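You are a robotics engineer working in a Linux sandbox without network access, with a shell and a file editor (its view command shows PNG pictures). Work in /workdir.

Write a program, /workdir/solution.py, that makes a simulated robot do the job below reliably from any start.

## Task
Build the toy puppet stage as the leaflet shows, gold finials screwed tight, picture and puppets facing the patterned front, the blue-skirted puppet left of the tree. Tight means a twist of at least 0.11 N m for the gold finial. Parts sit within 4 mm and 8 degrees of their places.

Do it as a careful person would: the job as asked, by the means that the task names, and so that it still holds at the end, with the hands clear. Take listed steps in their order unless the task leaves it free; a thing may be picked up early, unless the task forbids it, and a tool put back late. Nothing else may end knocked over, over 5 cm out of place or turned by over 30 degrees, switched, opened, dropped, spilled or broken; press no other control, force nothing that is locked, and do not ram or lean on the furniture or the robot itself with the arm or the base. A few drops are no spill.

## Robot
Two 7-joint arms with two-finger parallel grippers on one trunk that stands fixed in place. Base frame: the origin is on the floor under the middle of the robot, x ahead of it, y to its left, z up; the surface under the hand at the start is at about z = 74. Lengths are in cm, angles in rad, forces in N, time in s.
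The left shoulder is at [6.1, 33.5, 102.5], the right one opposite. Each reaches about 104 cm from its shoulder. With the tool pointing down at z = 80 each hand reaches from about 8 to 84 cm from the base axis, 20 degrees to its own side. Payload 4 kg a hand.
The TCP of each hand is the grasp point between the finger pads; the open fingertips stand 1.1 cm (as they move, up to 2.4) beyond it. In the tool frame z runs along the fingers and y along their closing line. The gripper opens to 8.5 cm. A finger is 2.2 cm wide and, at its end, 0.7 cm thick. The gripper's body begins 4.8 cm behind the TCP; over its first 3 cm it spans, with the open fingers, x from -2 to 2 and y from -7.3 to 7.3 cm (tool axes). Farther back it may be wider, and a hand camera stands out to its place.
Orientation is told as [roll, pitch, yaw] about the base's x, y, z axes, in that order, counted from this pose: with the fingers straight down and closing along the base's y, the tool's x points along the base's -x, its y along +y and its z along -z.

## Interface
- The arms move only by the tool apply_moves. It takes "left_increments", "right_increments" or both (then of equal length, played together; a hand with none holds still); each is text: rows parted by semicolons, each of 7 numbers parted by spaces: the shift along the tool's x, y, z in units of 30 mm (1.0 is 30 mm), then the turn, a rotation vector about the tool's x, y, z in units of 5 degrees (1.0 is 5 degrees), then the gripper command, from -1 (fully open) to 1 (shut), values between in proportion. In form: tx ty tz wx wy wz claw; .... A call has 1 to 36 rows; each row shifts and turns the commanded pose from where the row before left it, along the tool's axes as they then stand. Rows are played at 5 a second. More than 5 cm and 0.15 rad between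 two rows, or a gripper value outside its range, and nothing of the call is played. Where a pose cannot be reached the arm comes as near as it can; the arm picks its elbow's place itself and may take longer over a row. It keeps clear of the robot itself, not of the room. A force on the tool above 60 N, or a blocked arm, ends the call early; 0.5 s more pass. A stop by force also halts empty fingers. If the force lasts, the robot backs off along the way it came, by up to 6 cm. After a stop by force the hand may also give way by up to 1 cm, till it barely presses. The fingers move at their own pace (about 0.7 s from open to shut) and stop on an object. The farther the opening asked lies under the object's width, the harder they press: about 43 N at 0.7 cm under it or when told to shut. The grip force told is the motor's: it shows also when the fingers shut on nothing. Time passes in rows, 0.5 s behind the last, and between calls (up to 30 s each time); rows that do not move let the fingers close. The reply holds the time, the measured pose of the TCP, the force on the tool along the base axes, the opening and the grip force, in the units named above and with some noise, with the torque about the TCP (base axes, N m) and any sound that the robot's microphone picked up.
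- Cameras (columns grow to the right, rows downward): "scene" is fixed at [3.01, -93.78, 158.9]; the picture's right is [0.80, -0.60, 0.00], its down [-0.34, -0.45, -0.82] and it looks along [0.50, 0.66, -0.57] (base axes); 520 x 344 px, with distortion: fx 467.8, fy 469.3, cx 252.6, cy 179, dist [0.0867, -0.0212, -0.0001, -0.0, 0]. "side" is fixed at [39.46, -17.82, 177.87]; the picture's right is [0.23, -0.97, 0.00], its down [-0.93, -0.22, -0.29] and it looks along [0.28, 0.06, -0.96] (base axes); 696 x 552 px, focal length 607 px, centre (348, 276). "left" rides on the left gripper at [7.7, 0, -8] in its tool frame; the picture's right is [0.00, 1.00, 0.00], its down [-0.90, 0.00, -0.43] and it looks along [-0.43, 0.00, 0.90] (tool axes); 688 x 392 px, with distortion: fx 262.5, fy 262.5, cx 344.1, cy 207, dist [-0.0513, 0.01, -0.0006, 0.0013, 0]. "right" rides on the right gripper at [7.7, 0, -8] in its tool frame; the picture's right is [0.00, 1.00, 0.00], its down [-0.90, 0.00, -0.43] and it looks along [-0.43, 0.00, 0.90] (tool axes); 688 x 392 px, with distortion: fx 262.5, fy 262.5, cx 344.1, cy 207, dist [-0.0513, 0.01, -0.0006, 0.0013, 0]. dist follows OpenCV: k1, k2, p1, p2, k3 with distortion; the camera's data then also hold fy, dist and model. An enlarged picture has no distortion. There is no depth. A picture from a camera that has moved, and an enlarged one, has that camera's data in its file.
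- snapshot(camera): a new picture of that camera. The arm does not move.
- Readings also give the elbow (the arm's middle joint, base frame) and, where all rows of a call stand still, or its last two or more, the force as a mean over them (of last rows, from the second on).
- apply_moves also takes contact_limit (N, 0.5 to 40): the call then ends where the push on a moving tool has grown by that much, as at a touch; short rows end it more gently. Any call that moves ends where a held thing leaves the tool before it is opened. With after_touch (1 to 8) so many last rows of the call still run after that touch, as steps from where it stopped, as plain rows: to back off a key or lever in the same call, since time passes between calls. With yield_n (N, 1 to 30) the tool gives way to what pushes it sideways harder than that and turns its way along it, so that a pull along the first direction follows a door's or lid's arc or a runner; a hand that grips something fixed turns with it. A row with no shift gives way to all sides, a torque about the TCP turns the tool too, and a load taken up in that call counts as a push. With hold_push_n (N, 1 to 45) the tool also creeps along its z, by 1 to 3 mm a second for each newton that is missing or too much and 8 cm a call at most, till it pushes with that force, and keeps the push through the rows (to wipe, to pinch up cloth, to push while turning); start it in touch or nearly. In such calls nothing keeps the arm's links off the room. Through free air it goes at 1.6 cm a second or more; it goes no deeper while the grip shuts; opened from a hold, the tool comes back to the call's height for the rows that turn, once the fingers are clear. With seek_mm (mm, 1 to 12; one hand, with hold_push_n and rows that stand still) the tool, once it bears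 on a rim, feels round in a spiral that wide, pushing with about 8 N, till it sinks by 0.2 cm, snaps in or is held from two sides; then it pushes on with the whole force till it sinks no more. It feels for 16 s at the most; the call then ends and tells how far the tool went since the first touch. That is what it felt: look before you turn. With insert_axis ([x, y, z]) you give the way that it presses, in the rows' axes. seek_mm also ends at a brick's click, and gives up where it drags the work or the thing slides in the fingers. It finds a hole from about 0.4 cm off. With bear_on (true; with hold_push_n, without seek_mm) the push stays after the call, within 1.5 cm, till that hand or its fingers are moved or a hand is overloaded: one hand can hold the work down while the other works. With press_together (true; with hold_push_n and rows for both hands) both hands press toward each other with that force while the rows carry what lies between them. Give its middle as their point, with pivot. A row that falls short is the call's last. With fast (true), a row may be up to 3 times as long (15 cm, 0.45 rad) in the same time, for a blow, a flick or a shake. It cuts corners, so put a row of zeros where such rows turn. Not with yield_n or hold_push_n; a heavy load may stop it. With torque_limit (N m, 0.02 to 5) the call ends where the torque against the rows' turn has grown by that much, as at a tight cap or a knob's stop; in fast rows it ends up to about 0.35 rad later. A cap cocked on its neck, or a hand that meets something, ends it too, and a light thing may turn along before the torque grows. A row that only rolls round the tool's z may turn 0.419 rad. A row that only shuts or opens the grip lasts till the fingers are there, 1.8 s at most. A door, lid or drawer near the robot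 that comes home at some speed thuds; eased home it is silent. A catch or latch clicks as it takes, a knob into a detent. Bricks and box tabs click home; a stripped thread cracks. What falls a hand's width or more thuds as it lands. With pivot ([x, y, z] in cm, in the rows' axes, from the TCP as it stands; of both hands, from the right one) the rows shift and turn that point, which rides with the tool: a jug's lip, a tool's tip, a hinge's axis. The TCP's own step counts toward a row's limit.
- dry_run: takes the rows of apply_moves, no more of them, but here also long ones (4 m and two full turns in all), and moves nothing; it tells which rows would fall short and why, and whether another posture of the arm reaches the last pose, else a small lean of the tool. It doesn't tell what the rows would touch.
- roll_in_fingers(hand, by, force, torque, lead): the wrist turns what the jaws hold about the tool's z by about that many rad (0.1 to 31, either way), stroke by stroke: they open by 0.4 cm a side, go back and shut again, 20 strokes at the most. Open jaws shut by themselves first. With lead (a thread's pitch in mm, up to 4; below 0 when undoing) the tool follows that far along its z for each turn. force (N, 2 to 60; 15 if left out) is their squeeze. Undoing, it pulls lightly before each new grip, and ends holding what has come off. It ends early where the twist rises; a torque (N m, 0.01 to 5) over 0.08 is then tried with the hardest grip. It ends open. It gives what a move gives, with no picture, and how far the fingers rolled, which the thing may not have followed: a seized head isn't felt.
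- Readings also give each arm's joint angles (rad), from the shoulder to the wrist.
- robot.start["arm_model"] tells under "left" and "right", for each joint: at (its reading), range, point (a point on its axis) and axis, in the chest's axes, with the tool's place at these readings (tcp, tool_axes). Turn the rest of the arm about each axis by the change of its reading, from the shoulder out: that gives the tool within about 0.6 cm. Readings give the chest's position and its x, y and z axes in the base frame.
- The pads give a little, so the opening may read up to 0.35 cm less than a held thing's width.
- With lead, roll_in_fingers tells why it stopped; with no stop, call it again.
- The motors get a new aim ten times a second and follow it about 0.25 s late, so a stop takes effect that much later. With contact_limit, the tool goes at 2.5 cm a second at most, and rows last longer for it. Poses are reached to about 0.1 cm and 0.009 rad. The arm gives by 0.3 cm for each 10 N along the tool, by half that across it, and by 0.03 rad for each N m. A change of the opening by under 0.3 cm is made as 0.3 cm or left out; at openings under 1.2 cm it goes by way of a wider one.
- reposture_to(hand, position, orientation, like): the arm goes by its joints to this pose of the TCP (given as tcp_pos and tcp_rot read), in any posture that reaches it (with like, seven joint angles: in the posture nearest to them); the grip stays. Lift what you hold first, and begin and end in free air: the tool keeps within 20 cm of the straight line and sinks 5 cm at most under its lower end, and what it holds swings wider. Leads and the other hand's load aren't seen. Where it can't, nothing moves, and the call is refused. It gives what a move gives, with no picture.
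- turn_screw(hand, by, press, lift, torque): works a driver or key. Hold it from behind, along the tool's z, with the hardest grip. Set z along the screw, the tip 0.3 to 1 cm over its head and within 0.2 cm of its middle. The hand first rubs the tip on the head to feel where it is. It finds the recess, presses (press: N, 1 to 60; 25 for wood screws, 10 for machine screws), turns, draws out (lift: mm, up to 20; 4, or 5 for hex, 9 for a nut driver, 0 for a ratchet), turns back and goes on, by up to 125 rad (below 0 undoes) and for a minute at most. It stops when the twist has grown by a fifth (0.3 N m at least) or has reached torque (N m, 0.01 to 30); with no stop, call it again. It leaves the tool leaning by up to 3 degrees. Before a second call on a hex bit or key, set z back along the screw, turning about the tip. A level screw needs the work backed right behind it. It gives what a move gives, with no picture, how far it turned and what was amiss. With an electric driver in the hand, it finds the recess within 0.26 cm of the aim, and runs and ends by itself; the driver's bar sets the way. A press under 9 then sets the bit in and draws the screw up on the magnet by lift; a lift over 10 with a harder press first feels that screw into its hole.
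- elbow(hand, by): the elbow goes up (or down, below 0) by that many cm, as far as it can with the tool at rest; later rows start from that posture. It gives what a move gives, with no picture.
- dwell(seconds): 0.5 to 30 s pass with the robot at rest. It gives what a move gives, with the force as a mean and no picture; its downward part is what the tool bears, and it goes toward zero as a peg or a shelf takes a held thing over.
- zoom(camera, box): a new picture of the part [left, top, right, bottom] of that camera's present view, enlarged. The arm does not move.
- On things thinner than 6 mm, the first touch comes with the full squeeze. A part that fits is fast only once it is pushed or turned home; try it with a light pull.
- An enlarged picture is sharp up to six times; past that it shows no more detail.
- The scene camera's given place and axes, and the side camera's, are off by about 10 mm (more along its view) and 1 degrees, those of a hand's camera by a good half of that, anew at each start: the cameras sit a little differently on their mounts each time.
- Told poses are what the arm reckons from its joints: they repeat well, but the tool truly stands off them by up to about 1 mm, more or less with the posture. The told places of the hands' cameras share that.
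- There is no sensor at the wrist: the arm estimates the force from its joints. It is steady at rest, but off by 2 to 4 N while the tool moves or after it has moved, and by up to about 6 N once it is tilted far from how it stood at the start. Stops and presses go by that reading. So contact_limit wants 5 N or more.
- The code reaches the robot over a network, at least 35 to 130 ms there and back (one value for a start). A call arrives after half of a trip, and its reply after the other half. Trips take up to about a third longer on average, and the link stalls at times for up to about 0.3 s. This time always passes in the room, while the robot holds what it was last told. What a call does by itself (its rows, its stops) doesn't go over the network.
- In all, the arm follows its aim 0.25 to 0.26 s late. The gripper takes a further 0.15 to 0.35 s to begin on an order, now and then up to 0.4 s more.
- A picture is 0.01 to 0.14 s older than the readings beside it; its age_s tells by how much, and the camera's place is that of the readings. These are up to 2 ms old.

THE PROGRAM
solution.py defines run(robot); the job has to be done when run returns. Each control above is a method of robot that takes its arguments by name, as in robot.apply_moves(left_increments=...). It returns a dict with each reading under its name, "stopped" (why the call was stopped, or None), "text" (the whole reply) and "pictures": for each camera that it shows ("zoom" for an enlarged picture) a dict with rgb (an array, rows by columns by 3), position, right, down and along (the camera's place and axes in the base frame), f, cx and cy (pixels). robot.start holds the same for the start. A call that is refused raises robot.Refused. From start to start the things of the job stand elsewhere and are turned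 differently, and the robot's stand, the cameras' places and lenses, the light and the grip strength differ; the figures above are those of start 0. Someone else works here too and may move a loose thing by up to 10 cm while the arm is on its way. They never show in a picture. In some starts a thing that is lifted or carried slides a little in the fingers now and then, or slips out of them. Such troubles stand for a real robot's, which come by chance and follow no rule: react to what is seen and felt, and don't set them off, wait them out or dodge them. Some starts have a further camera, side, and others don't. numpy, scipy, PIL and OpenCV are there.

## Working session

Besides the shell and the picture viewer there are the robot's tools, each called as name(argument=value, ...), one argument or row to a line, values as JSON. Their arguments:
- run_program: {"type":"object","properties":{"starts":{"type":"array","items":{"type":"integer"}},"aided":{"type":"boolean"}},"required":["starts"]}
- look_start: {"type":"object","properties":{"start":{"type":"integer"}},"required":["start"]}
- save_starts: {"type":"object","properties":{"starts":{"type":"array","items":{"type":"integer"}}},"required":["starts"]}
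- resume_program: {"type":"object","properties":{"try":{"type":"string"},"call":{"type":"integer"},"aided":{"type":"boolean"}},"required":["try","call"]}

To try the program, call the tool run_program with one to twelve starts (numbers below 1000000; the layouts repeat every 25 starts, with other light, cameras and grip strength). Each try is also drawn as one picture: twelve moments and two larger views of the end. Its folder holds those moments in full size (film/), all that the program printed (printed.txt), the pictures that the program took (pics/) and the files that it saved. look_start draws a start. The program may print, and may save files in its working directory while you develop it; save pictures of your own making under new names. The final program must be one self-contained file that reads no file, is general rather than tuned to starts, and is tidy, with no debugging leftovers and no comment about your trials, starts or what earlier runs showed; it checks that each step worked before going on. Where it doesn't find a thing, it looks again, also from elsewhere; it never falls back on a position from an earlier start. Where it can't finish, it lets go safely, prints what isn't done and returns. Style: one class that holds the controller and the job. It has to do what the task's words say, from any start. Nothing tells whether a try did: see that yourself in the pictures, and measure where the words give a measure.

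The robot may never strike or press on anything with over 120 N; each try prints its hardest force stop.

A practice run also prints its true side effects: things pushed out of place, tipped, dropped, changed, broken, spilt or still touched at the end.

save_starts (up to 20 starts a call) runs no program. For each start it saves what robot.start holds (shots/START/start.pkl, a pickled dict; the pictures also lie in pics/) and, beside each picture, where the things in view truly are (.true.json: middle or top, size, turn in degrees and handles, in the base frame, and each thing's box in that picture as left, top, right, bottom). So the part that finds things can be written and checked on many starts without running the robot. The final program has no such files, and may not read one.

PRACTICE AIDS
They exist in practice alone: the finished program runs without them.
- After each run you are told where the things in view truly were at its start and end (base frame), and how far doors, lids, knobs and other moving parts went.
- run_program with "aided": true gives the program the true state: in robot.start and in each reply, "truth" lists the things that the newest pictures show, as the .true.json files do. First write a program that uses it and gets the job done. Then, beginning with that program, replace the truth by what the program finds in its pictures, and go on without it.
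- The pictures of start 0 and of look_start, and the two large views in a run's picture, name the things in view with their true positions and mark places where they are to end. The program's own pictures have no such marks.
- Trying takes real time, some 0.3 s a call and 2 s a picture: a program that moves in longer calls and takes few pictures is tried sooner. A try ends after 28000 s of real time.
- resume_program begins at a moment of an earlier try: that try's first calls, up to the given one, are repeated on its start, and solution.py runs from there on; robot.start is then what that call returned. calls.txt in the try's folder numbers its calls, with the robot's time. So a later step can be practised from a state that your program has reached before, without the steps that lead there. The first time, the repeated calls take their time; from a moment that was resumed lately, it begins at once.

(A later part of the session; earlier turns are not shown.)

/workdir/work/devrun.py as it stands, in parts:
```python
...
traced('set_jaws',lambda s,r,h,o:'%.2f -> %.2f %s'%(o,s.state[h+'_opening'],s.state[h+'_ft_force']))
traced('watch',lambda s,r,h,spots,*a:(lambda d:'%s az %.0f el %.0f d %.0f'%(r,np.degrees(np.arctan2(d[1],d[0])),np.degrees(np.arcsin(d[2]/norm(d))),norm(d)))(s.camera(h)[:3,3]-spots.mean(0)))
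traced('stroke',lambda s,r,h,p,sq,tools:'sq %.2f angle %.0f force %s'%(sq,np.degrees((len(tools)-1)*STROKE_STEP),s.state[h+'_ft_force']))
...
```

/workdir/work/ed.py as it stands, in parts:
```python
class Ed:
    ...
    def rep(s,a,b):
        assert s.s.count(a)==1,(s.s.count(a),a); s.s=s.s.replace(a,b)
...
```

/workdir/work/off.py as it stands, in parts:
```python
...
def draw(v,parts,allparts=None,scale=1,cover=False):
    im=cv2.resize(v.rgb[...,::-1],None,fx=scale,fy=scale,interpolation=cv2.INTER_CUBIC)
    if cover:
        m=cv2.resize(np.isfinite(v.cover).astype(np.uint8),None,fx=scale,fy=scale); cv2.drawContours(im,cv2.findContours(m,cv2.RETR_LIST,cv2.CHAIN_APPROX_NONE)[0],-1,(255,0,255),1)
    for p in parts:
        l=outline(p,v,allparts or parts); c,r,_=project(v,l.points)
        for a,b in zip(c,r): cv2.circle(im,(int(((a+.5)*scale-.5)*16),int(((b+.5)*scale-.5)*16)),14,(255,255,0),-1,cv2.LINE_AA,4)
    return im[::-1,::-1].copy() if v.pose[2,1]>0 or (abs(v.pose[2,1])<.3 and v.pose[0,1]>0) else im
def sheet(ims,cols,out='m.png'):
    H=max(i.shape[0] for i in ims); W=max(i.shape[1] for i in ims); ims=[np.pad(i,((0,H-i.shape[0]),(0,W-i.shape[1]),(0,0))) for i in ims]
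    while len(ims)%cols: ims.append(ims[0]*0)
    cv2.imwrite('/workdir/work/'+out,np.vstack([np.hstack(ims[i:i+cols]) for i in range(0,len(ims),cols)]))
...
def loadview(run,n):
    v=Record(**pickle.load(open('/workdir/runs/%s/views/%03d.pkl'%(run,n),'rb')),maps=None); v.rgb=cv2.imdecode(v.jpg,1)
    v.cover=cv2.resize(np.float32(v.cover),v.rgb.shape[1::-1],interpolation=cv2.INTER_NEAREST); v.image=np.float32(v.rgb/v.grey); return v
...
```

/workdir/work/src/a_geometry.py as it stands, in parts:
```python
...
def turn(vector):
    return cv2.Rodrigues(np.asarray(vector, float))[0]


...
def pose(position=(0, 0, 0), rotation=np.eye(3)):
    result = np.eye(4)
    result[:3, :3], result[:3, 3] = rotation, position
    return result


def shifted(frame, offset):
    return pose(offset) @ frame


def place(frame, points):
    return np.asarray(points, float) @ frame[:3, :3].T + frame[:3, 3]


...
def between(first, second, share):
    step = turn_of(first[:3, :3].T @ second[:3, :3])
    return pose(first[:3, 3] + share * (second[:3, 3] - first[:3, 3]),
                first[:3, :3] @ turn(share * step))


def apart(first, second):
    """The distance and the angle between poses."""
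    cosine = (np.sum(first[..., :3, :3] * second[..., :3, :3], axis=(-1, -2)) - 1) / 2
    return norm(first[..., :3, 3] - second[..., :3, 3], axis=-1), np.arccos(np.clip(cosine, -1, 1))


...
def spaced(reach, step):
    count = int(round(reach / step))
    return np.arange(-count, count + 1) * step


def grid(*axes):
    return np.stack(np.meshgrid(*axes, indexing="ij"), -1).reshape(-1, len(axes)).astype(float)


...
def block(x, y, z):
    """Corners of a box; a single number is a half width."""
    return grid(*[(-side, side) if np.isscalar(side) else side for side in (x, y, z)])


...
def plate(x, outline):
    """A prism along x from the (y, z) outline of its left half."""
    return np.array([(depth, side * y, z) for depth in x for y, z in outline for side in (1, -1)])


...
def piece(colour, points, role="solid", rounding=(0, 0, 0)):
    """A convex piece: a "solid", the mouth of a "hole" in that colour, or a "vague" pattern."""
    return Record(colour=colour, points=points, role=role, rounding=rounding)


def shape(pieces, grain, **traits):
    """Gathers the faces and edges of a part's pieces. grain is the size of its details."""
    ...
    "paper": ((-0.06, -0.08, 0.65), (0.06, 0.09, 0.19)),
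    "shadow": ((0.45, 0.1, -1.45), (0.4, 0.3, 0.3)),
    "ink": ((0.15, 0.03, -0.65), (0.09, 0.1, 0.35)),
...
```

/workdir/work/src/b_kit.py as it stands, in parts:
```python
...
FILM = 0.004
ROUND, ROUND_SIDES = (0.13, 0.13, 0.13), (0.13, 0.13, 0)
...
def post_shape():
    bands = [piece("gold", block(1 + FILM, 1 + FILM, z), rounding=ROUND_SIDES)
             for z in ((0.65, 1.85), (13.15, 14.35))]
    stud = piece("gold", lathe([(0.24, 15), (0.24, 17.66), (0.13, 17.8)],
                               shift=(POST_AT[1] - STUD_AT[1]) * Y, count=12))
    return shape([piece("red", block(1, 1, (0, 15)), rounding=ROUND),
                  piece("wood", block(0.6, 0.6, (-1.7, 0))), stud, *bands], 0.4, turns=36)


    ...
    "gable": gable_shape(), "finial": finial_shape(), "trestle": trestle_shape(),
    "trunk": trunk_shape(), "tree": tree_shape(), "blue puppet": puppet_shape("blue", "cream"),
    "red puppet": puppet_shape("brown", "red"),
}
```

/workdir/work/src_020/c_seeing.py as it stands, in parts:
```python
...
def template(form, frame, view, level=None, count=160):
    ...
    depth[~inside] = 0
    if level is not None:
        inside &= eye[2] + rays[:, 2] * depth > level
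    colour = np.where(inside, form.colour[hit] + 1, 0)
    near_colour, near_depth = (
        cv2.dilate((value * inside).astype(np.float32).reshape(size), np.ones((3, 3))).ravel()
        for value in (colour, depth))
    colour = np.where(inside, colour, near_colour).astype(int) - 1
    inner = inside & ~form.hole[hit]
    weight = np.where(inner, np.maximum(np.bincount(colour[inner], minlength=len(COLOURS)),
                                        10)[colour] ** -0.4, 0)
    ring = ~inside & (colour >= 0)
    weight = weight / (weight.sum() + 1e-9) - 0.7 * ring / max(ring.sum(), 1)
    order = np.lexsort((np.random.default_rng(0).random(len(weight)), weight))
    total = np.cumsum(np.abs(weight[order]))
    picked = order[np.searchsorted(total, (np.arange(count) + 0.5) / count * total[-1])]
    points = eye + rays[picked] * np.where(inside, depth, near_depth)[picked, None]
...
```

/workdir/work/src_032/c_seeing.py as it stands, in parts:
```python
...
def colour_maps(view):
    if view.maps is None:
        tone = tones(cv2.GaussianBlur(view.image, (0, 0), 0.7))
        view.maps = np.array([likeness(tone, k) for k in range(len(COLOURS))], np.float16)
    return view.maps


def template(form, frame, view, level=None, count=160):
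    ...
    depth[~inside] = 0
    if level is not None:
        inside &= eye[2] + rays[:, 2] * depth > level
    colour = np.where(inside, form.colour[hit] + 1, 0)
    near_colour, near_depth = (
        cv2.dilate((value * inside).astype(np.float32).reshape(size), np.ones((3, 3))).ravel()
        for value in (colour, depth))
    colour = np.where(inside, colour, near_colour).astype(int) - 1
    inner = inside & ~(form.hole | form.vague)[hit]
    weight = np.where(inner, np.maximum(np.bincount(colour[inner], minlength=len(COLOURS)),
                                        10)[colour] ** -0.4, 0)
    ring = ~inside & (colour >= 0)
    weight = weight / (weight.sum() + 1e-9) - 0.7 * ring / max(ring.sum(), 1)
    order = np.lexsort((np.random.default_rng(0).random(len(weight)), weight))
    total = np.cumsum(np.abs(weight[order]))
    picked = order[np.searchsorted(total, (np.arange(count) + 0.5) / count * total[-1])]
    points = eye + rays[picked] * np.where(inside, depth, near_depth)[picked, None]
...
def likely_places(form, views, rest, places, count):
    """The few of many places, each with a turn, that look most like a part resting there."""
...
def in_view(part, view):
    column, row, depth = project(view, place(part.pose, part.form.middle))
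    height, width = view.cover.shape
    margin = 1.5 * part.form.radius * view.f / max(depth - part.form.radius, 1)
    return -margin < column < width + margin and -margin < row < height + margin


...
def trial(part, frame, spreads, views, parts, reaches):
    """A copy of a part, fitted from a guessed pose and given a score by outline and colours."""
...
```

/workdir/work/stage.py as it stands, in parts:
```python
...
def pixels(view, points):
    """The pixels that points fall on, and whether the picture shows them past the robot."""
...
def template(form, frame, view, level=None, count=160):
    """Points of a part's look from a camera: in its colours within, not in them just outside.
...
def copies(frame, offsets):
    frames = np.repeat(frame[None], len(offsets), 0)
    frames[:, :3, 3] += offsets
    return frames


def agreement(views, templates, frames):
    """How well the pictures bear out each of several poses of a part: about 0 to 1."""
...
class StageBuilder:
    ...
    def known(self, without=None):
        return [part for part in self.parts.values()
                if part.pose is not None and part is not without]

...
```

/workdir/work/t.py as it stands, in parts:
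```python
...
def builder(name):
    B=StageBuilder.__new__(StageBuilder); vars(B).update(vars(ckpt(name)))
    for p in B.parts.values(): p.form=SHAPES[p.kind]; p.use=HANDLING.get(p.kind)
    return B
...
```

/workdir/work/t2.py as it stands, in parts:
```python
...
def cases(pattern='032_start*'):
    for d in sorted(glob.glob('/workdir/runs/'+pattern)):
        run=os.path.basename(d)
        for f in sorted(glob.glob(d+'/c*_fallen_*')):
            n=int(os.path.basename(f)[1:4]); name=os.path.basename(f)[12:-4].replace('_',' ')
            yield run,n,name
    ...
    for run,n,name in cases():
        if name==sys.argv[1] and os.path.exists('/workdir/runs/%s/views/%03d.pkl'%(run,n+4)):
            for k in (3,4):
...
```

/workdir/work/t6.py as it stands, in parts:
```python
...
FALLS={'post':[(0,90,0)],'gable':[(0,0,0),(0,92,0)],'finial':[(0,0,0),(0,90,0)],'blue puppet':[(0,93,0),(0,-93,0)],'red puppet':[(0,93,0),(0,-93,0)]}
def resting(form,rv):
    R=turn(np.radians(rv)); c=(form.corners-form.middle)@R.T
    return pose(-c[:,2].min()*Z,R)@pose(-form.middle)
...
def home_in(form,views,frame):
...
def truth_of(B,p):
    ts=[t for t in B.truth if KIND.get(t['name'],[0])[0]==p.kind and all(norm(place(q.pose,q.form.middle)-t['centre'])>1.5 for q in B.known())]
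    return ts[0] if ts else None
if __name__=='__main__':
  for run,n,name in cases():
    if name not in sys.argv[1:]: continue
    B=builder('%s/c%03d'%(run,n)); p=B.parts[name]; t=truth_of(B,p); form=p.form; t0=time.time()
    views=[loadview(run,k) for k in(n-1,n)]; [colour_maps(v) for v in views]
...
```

View /workdir/work/m.png

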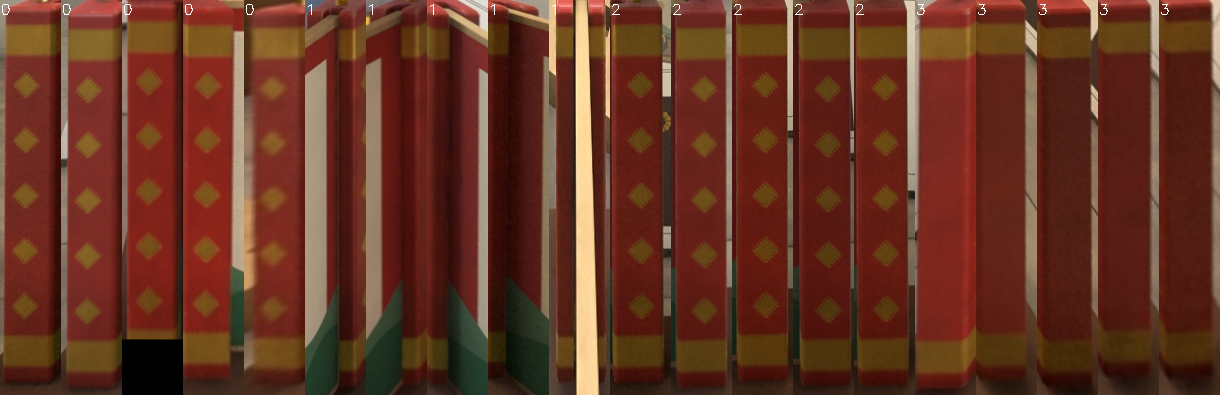

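```bash
cd /workdir/work && export OMP_NUM_THREADS=1 OPENBLAS_NUM_THREADS=1 && python - <<'E'
from ed import Ed
with Ed('src/a_geometry.py') as e:
    e.rep('''"shadow": ((0.45, 0.1, -1.45), (0.4, 0.3, 0.3)),''','''"groove": ((0.75, 0.1, -1.8), (0.45, 0.3, 0.3)),''')
with Ed('src/b_kit.py') as e:
    e.rep('''    return shape([piece("red", block(1, 1, (0, 15)), rounding=ROUND),
                  piece("wood", block(0.6, 0.6, (-1.7, 0))), stud, *bands], 0.4, turns=36)
''','''    diamonds = [piece("gold", plate((-1 - FILM, 1 + FILM), [(0.02, z - 0.5), (0.5, z), (0.02, z + 0.5)]),
                      "vague") for z in 3.1 + 2.2 * np.arange(5)]
    groove = piece("groove", block(0.3, (1, 1 + 2 * FILM), (0, 15)), "vague")
    return shape([piece("red", block(1, 1, (0, 15)), rounding=ROUND),
                  piece("wood", block(0.6, 0.6, (-1.7, 0))), stud, groove, *bands, *diamonds],
                 0.4, turns=36)
''')
with Ed('src/c_seeing.py') as e:
    e.rep('~(form.hole | form.vague)[hit]','~form.hole[hit]')
E
sh mk.sh; cat > t8.py <<'E'
from t6 import *
FREE=(0.6,0.6,0.6,0.15,0.15,0.15)
ROLLS={'post':4,'blue puppet':8,'red puppet':8}
def settle(B,p,frame,views):
    form=p.form; frame=home_in(form,views,frame); out=[]
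    n=ROLLS.get(p.kind,1)
    for k in range(n):
        f=frame@pose(rotation=turn(k*2*np.pi/n*Z)); mid=f@pose(form.middle)
        g=trial(p,f,(mid,FREE),views,B.known(),(.6,.3,.15)); out.append(g)
    return out
if __name__=='__main__':
  ims=[]
  for run,n,name in cases():
    if name not in sys.argv[1:] or not os.path.exists('/workdir/runs/%s/views/%03d.pkl'%(run,n+4)): continue
    B=builder('%s/c%03d'%(run,n)); p=B.parts[name]; t=truth_of(B,p); form=p.form; t0=time.time()
    if not t or t['centre'][2]<70: continue
    views=[loadview(run,k) for k in(n+3,n+4)]; [colour_maps(v) for v in views]
    places=np.array(t['centre'])*(1,1,0)+grid(spaced(2,1),spaced(2,1),B.table+np.array([0,1.2,2.4]))+(.4,.3,0)
    frames=[f for rv in FALLS[p.kind] for f in likely_places(form,views,resting(form,rv),places,1)]+[h for h in p.haunts[:1] if norm(h[:2,3]-t['centre'][:2])<2]
    G=[settle(B,p,f,views) for f in frames]; g=max(sum(G,[]),key=lambda g:g.score)
    print(run[-3:],name,t['tilt'],'%.0fs'%(time.time()-t0),'best %.2f/%.2f t%.0f err %s'%(g.score,g.fit,np.degrees(np.arccos(g.pose[2,2])),(place(g.pose,form.middle)-t['centre']).round(1)),' | '.join(' '.join('%.2f'%(x.score) for x in gs)+' t%.0f'%np.degrees(np.arccos(gs[0].pose[2,2])) for gs in G),flush=True)
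    for v in views:
        if in_view(g,v):
            im=draw(v,[g],B.known()+[g]); im=np.ascontiguousarray(im[:,172:516]) if form.radius<8 else cv2.resize(im,None,fx=.5,fy=.5,interpolation=cv2.INTER_AREA)
            eye=place(inv(g.pose),v.pose[:3,3])-form.middle; cv2.putText(im,'%s az %.0f'%(run[-3:],np.degrees(np.arctan2(eye[1],eye[0]))),(5,18),0,.6,(255,255,255),2); ims.append(im)
  sheet(ims,4,'m_%s.png'%p.kind[:4].strip())
E
(python t8.py "left post" > o1.txt; python t8.py "gable" >> o1.txt) &  (python t8.py "blue puppet" > o2.txt; python t8.py "right finial" >> o2.txt); wait; cat o1.txt o2.txt
```

```text
101 left post 104 1s best 1.35/0.69 t76 err [ 1.1 -0.2  0.1] 1.35 1.13 1.26 1.26 t76
102 left post 90 0s best 1.27/0.65 t90 err [ 1.4  0.3 -0.3] 1.27 1.09 1.20 1.19 t90
103 left post 90 0s best 1.40/0.80 t90 err [ 0.3  0.1 -0.2] 1.40 1.23 1.26 1.35 t90
104 left post 90 0s best 1.35/0.77 t90 err [0.1 0.1 0.2] 1.35 1.16 1.27 1.28 t90
105 left post 90 0s best 1.36/0.71 t90 err [0.9 0.7 0.1] 1.24 1.16 1.22 1.36 t90
106 left post 0 1s best 1.30/0.81 t0 err [ 0.2  0.2 -0. ] 0.52 0.48 0.36 0.47 t92 | 1.20 1.30 1.28 1.17 t0
107 left post 90 0s best 1.48/0.80 t90 err [ 0.1 -0.   0.1] 1.48 1.31 1.46 1.44 t90
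108 left post 90 0s best 1.49/0.81 t90 err [-0.   0.2  0. ] 1.49 1.26 1.40 1.42 t90
109 left post 90 0s best 1.26/0.67 t85 err [ 0.5 -0.3 -0.4] 1.21 1.11 1.14 1.26 t85
110 left post 90 0s best 1.46/0.78 t90 err [ 0.1  0.1 -0.1] 1.41 1.37 1.40 1.46 t90
111 left post 105 0s best 1.42/0.77 t105 err [0.1 0.3 0. ] 1.38 1.27 1.35 1.42 t105
112 left post 90 0s best 1.14/0.60 t90 err [1.2 0.3 0. ] 1.14 0.94 1.10 1.09 t90
101 gable 0 1s best 1.52/0.79 t1 err [0.  0.  0.1] 1.52 t1 | 1.04 t104
102 gable 0 1s best 1.50/0.76 t0 err [ 0.1  0.1 -0.2] 1.50 t0 | 0.99 t106
103 gable 0 1s best 1.52/0.81 t1 err [0.  0.  0.1] 1.52 t1 | 0.98 t103
104 gable 95 1s best 1.52/0.79 t96 err [-0.1  0.1  0.2] 0.59 t13 | 1.52 t96 | 0.61 t7
105 gable 0 1s best 1.51/0.79 t1 err [-0.3 -0.   0.3] 1.51 t1 | 0.82 t108
107 gable 0 0s best 1.55/0.80 t1 err [-0.1 -0.1  0.2] 1.55 t1 | 1.03 t108
108 gable 0 1s best 1.51/0.77 t1 err [-0.2  0.2  0.1] 1.51 t1 | 0.73 t96
110 gable 0 1s best 1.44/0.81 t1 err [-0.2 -0.   0.1] 1.44 t1 | 1.00 t99
111 gable 0 0s best 1.57/0.81 t1 err [-0.2  0.   0.4] 1.57 t1 | 1.00 t122
112 gable 90 0s best 1.54/0.78 t91 err [-0.   0.   0.1] 0.67 t17 | 1.54 t91
101 blue puppet 92 1s best 1.03/0.59 t93 err [ 0.3 -0.2 -0.2] 0.63 0.65 0.68 0.80 0.69 0.67 0.66 0.84 t100 | 0.76 0.71 0.78 1.03 0.77 0.79 0.71 0.86 t91
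102 blue puppet 93 1s best 1.07/0.65 t97 err [-0.3  0.5  0.5] 0.72 0.89 0.79 0.74 0.72 1.07 0.83 0.75 t99 | 0.65 1.02 0.84 0.72 0.64 0.81 0.72 0.71 t99
103 blue puppet 93 1s best 1.21/0.72 t89 err [-0.3  0.4  1. ] 1.04 0.98 0.86 0.92 1.19 1.17 0.83 0.89 t92 | 1.03 1.21 0.87 0.87 0.91 1.06 0.83 0.88 t88
104 blue puppet 114 1s best 1.21/0.71 t112 err [ 0.1 -0.1 -0.5] 0.41 0.39 0.43 0.32 0.40 0.36 0.35 0.36 t95 | 1.21 1.10 0.89 1.05 1.07 1.01 0.88 0.98 t112
106 blue puppet 92 1s best 1.23/0.69 t94 err [0.1 0.1 0.2] 0.98 1.13 1.07 0.92 0.83 0.93 0.90 0.93 t96 | 0.84 0.96 0.79 0.98 0.93 1.23 1.09 0.83 t92
107 blue puppet 0 1s best 1.01/0.70 t1 err [-0.3  0.   0.1] 0.25 0.31 0.32 0.28 0.29 0.27 0.29 0.24 t66 | 0.31 0.36 0.36 0.36 0.34 0.37 0.39 0.34 t95 | 1.01 0.75 0.79 0.83 0.96 0.79 0.75 0.82 t1
110 blue puppet 0 1s best 1.29/0.71 t1 err [-0.2 -0.  -0.1] 0.47 0.48 0.51 0.47 0.46 0.47 0.51 0.47 t101 | 0.70 0.62 0.61 0.62 0.53 0.68 0.65 0.53 t79 | 1.29 0.78 0.89 0.86 1.11 0.89 0.86 0.84 t1
111 blue puppet 92 1s best 1.08/0.68 t90 err [ 0.  -0.1  0. ] 0.93 0.78 0.88 0.92 0.83 0.87 0.75 1.08 t90 | 0.85 0.82 0.93 1.08 0.88 0.83 0.88 0.98 t88
112 blue puppet 92 1s best 1.06/0.61 t102 err [0.  0.  0.1] 0.53 0.42 0.47 0.48 0.42 0.59 0.51 0.48 t134 | 0.73 0.69 0.84 1.06 0.71 0.81 0.71 0.87 t107
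101 right finial 0 0s best 1.45/0.64 t20 err [ 0.2  0.3 -0.2] 1.45 t20 | 1.35 t74
102 right finial 0 0s best 1.50/0.62 t84 err [-0.2 -1.3  0.1] 1.49 t13 | 1.50 t84
103 right finial 0 0s best 1.41/0.63 t95 err [ 0.3  0.4 -0.4] 1.38 t27 | 1.41 t95
107 right finial 0 0s best 1.49/0.71 t10 err [ 0.1 -0.1  0.1] 1.49 t10 | 1.35 t36
108 right finial 24 0s best 1.43/0.64 t95 err [ 0.2  0.6 -0.4] 1.27 t55 | 1.43 t95
111 right finial 0 0s best 1.49/0.77 t1 err [-0.1 -0.   0.5] 1.49 t1 | 1.24 t98
112 right finial 90 0s best 1.42/0.70 t16 err [ 0.4 -0.   0.4] 1.42 t16 | 1.31 t68
```

View /workdir/work/m_fini.png

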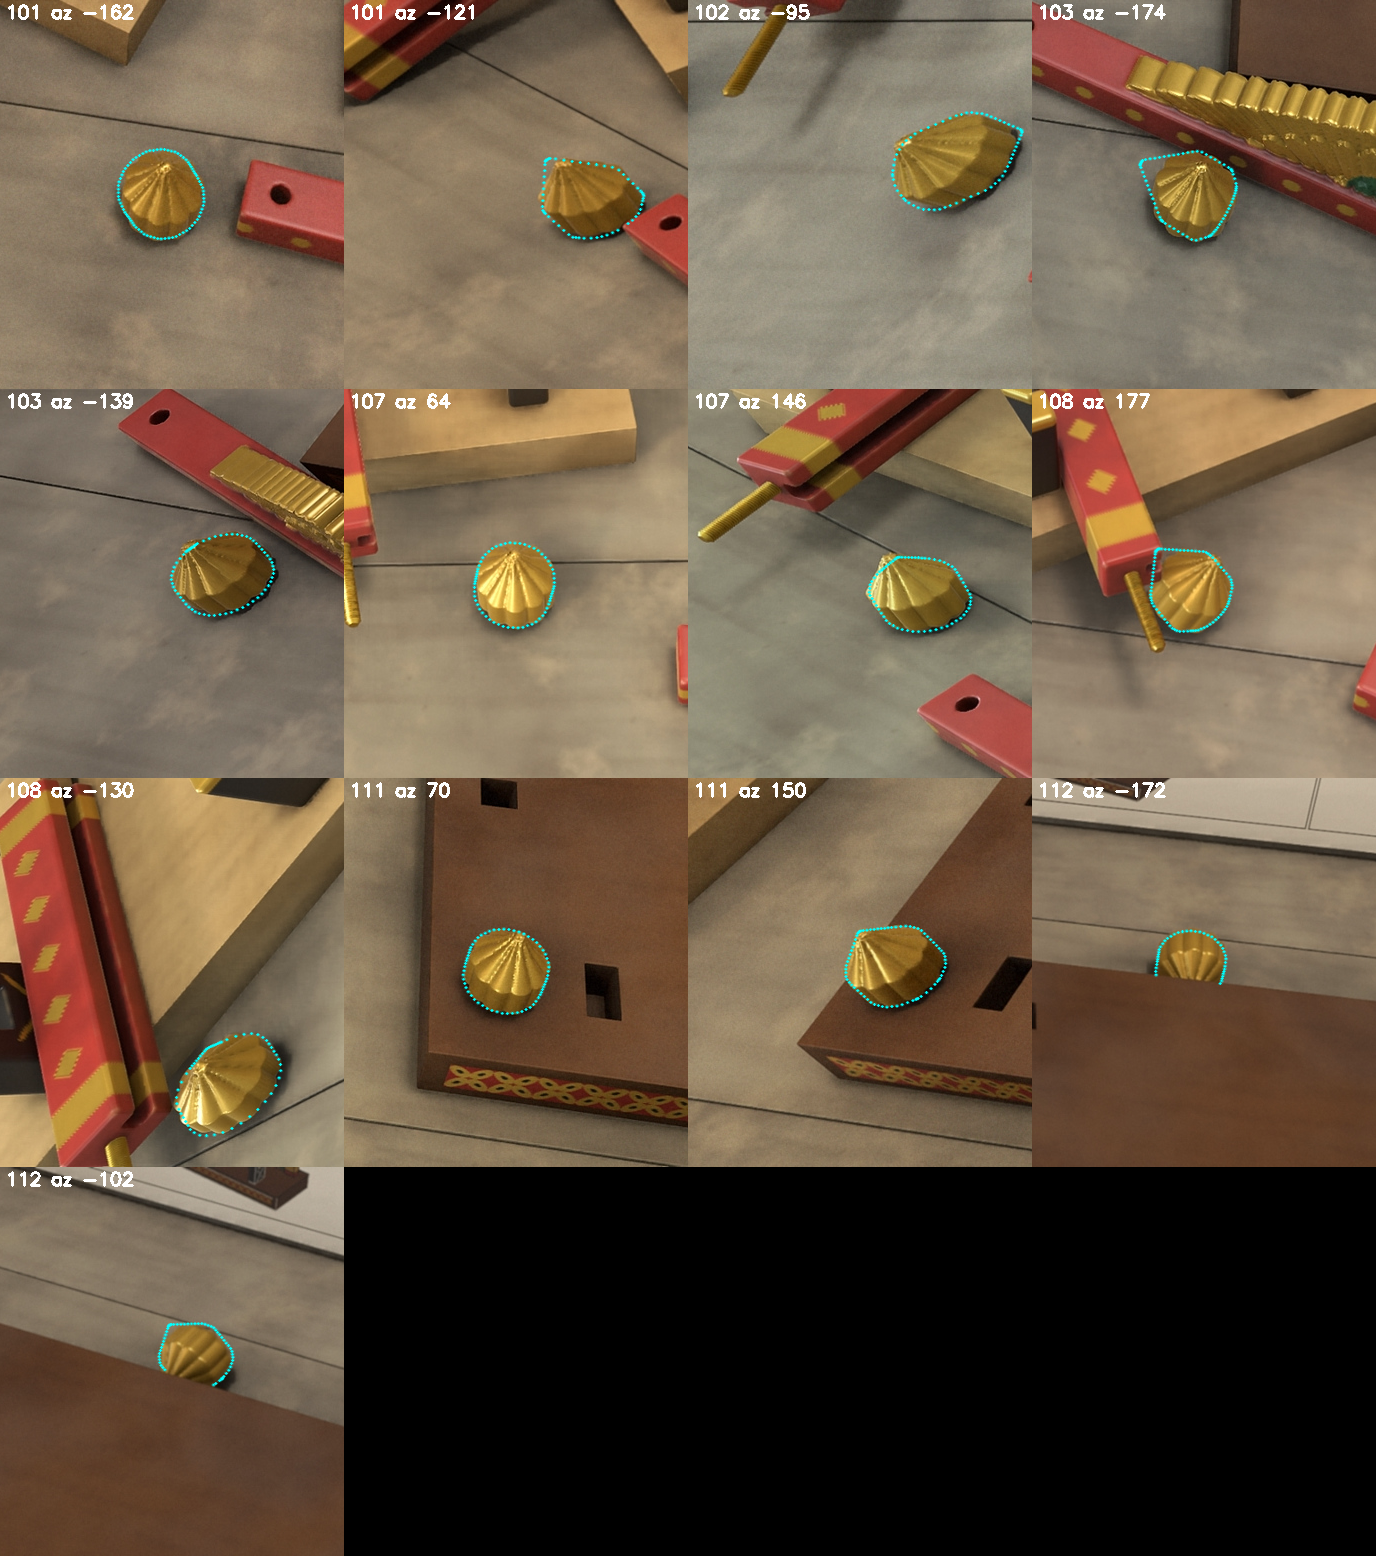

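View /workdir/work/m_blue.png

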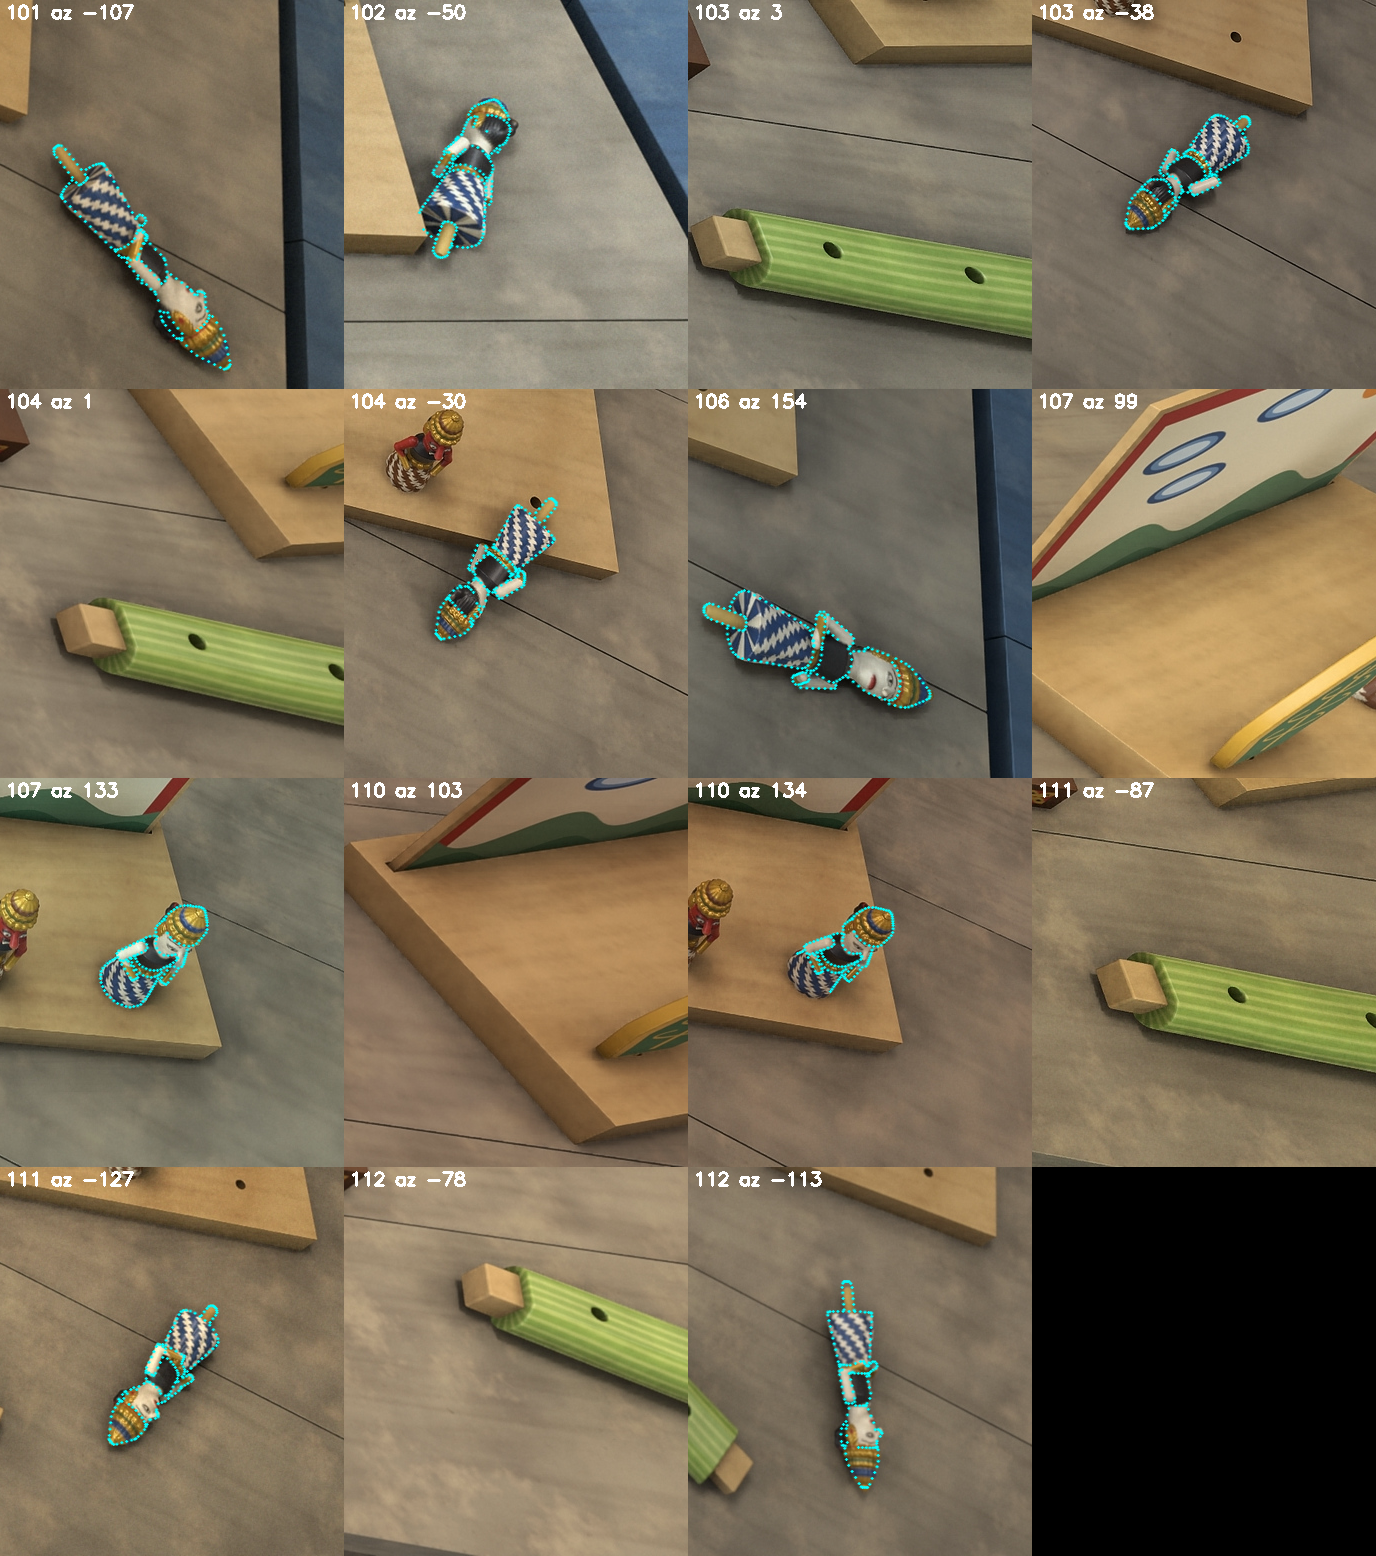

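```bash
cd /workdir/work && export OMP_NUM_THREADS=1 OPENBLAS_NUM_THREADS=1 && python - <<'E'
from ed import Ed
with Ed('src/a_geometry.py') as e:
    e.rep('''    "groove": ((0.75, 0.1, -1.8), (0.45, 0.3, 0.3)),\n''','')
with Ed('src/b_kit.py') as e:
    e.between('    diamonds = [piece','    return shape([piece("red", block(1, 1, (0, 15))','''    diamond = plate((-1 - FILM, 1 + FILM), [(0, -0.52), (0.52, 0), (0, 0.52)])
    diamonds = [piece("gold", diamond + z * Z) for z in 3.1 + 2.2 * np.arange(5)]
    groove = piece("red", block(0.3, (1, 1 + 2 * FILM), (2, 13)), "hole")
''')
E
sh mk.sh; cat > t8.py <<'E'
from t6 import *
FREE=(0.5,0.5,0.5,0.15,0.15,0.15)
def lying(tilt,n): return [turn(np.radians(tilt)*Y)@turn(k*2*np.pi/n*Z) for k in range(n)]
I=np.eye(3)
RESTS={'post':lying(90,4),'gable':[I]+lying(92,1),'finial':[I]+lying(90,1),'blue puppet':lying(93,8)}
def resting(form,R):
    return pose(-((form.corners-form.middle)@R[2]).min()*Z,R)@pose(-form.middle)
def hypotheses(form,views,rest,places):
    middle,yaws=places.mean(0),np.linspace(0,2*np.pi,form.turns,endpoint=False)
    frames=[pose(middle,turn(yaw*Z))@rest for yaw in yaws]
    heat=np.array([agreement(views,[template(form,f,v,None,50) for v in views],copies(f,places-middle)) for f in frames])
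    out=[]
    for _ in range(6):
        k,b=np.unravel_index(heat.argmax(),heat.shape); out.append((heat[k,b],shifted(frames[k],places[b]-middle)))
        heat[np.cos(yaws-yaws[k])>.8]=-9
    return out
ev=lambda g:(g.fit-.45)*g.seen
if __name__=='__main__':
  ims=[]
  for run,n,name in cases():
    if name not in sys.argv[1:] or not os.path.exists('/workdir/runs/%s/views/%03d.pkl'%(run,n+4)): continue
    B=builder('%s/c%03d'%(run,n)); p=B.parts[name]; t=truth_of(B,p); form=p.form; t0=time.time()
    if not t or t['centre'][2]<70 or t['centre'][2]>79.5: continue
    views=[loadview(run,k) for k in(n+3,n+4)]; [colour_maps(v) for v in views]
    places=np.array(t['centre'])*(1,1,0)+grid(spaced(2.5,.5),spaced(2.5,.5),B.table+np.array([0,1.2,2.3]))+(.4,.3,0)
    H=[(s,f,k) for k,R in enumerate(RESTS[p.kind]) for s,f in hypotheses(form,views,resting(form,R),places)]; top=max(h[0] for h in H); G=[]
    for s,f,k in H:
        if s<.7*top: continue
        a=trial(p,f,(pose(place(f,form.middle)),(.5,.5,.15,.02,.02,.3)),views,B.known(),(.6,.3,.15)); a.tag='%dr'%k
        f=home_in(form,views,f); b=trial(p,f,(f@pose(form.middle),FREE),views,B.known(),(.6,.3,.15)); b.tag='%df'%k; G+=[a,b]
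    G.sort(key=lambda g:-ev(g)); g=G[0]; D=[g]
    for x in G:
        if all(apart(x.pose,y.pose)[1]>.5 if p.kind!='finial' else x.pose[:3,2]@y.pose[:3,2]<.9 for y in D): D.append(x)
    print(run[-3:],name,t['tilt'],'%.0fs n%d'%(time.time()-t0,len(G)),'err %s'%((place(g.pose,form.middle)-t['centre']).round(1)),' | '.join('%s %.1f %.2f %.2f t%.0f'%(x.tag,ev(x),x.fit,x.score-x.fit,np.degrees(np.arccos(x.pose[2,2]))) for x in D[:4]),flush=True)
    for v in views:
        if pixels(v,place(g.pose,form.middle)[None])[2][0]:
            im=draw(v,[g],B.known()+[g]); im=np.ascontiguousarray(im[:,172:516]) if form.radius<8 else cv2.resize(im,None,fx=.5,fy=.5,interpolation=cv2.INTER_AREA)
            eye=place(inv(g.pose),v.pose[:3,3])-form.middle; cv2.putText(im,'%s az %.0f'%(run[-3:],np.degrees(np.arctan2(eye[1],eye[0]))),(5,18),0,.6,(255,255,255),2); ims.append(im)
  sheet(ims,4,'m_%s.png'%p.kind[:4].strip())
E
(python t8.py "left post" > o1.txt) &  (python t8.py "right finial" > o2.txt; python t8.py "blue puppet" >> o2.txt); wait; cat o1.txt o2.txt
```

```text
101 left post 104 2s n18 err [ 0.1  0.1 -0.1] 0f 49.7 0.77 0.72 t104 | 2f 40.4 0.71 0.68 t76 | 2f 33.8 0.75 0.69 t104 | 3f 30.2 0.73 0.60 t104
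102 left post 90 2s n16 err [ 0.2  0.2 -0.1] 2r 30.6 0.76 0.63 t90 | 0r 27.9 0.67 0.63 t90 | 3r 25.5 0.73 0.59 t90 | 1r 20.7 0.61 0.61 t90
103 left post 90 2s n16 err [ 0.2  0.  -0. ] 0r 36.4 0.78 0.58 t90 | 3r 28.6 0.71 0.60 t90 | 2f 26.6 0.69 0.58 t90 | 1r 26.1 0.62 0.56 t90
104 left post 90 2s n22 err [0.1 0.1 0.2] 0f 28.5 0.75 0.59 t90 | 3r 23.1 0.70 0.55 t90 | 2r 21.3 0.63 0.56 t90 | 1r 20.0 0.61 0.54 t90
105 left post 90 2s n16 err [-0.   0.1  0.1] 3f 32.2 0.83 0.77 t90 | 2r 27.0 0.71 0.70 t90 | 0f 25.3 0.68 0.72 t90 | 3f 21.2 0.70 0.64 t90
107 left post 90 2s n16 err [0.1 0.  0.2] 0f 45.4 0.80 0.69 t90 | 2r 33.9 0.79 0.64 t90 | 2r 33.5 0.71 0.56 t90 | 3r 29.5 0.76 0.65 t90
108 left post 90 1s n12 err [-0.   0.2  0. ] 0f 36.8 0.78 0.68 t90 | 2r 30.9 0.76 0.73 t90 | 3r 26.0 0.75 0.67 t90 | 1r 20.5 0.62 0.66 t90
109 left post 90 2s n18 err [ 0.1 -0.1 -0.1] 3f 31.9 0.77 0.62 t90 | 3f 25.0 0.70 0.57 t90 | 2f 21.4 0.60 0.62 t90 | 2f 18.3 0.63 0.59 t90
110 left post 90 2s n18 err [0.  0.1 0. ] 1r 43.8 0.79 0.69 t90 | 1f 31.2 0.70 0.62 t90 | 3f 30.5 0.78 0.70 t90 | 0f 26.0 0.68 0.69 t90
111 left post 105 2s n16 err [-0.   0.   0.2] 3f 31.5 0.76 0.69 t105 | 2f 24.5 0.68 0.60 t105 | 3f 20.0 0.65 0.56 t75 | 0f 13.8 0.58 0.55 t75
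112 left post 90 2s n16 err [ 0.2  0.1 -0. ] 0f 27.4 0.74 0.67 t90 | 3f 23.1 0.77 0.61 t90 | 2f 23.0 0.73 0.63 t90 | 1f 18.4 0.63 0.65 t90
101 right finial 0 1s n20 err [ 0.2  0.1 -0.1] 0r 5.3 0.77 0.85 t0 | 1f 3.6 0.66 0.86 t111 | 1f 2.6 0.60 0.82 t81 | 1f 2.3 0.58 0.77 t99
102 right finial 0 1s n20 err [ 0.1  0.3 -0.4] 1f 2.6 0.76 0.91 t81 | 0f 2.4 0.73 0.95 t2 | 1f 2.0 0.71 0.90 t48 | 1r 0.9 0.55 0.85 t90
103 right finial 0 1s n20 err [ 0.1  0.1 -0. ] 0r 5.6 0.78 0.80 t0 | 1f 3.7 0.67 0.80 t52 | 1f 3.7 0.66 0.77 t109 | 1f 3.6 0.66 0.81 t48
107 right finial 0 1s n18 err [ 0.1 -0.   0. ] 0r 5.2 0.76 0.81 t0 | 1f 4.2 0.70 0.80 t135 | 1f 3.2 0.63 0.72 t36 | 1r 2.4 0.59 0.75 t90
108 right finial 24 1s n16 err [-0.1  0.2  0.2] 0f 4.6 0.73 0.80 t17 | 1f 3.4 0.64 0.79 t95 | 1f 3.0 0.63 0.79 t71 | 1f 2.0 0.57 0.78 t82
111 right finial 0 1s n18 err [-0.  -0.   0.3] 0r 5.4 0.77 0.66 t0 | 1f 3.8 0.68 0.71 t123 | 1f 3.4 0.65 0.69 t77 | 1f 3.2 0.64 0.66 t47
112 right finial 90 1s n18 err [-0.  -0.  -0.1] 1r 3.6 0.76 0.71 t90 | 1f 2.9 0.70 0.75 t137 | 0f 2.8 0.69 0.73 t31 | 1r 2.4 0.65 0.70 t91
101 blue puppet 92 2s n20 err [0.2 0.  0.1] 7r 4.6 0.58 0.38 t93 | 3r 1.5 0.49 0.37 t93 | 4f 0.2 0.45 0.32 t92 | 0r -0.3 0.44 0.29 t93
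102 blue puppet 93 2s n24 err [-0.7  1.   1.4] 5f 5.8 0.62 0.37 t98 | 1f 1.9 0.51 0.35 t99 | 2f 1.1 0.49 0.26 t100 | 7f -0.5 0.43 0.29 t102
103 blue puppet 93 2s n20 err [ 0.3 -0.3 -0.7] 4f 10.6 0.73 0.41 t93 | 1f 8.3 0.67 0.54 t93 | 0f 4.6 0.57 0.43 t93 | 3f 2.9 0.53 0.35 t85
104 blue puppet 114 2s n34 err [ 0.1 -0.  -0.4] 4f 10.1 0.70 0.45 t113 | 1f 8.8 0.68 0.38 t113 | 3f 6.9 0.62 0.36 t117 | 7f 4.6 0.57 0.37 t105
106 blue puppet 92 2s n32 err [-0.1  0.7  1.3] 1r 8.4 0.68 0.46 t94 | 5f 5.1 0.58 0.32 t94 | 0f 3.6 0.54 0.36 t94 | 4f 2.6 0.51 0.29 t92
111 blue puppet 92 1s n10 err [-0.8  0.8  2.5] 7f 6.7 0.64 0.44 t81 | 3f 5.5 0.60 0.37 t86 | 5f 2.5 0.52 0.26 t89 | 6f 1.8 0.50 0.39 t83
112 blue puppet 92 2s n26 err [-0.  -0.1 -0.1] 7f 7.7 0.66 0.44 t92 | 6f 0.9 0.48 0.34 t77 | 1r 0.7 0.47 0.32 t93 | 3f 0.6 0.47 0.37 t84
```

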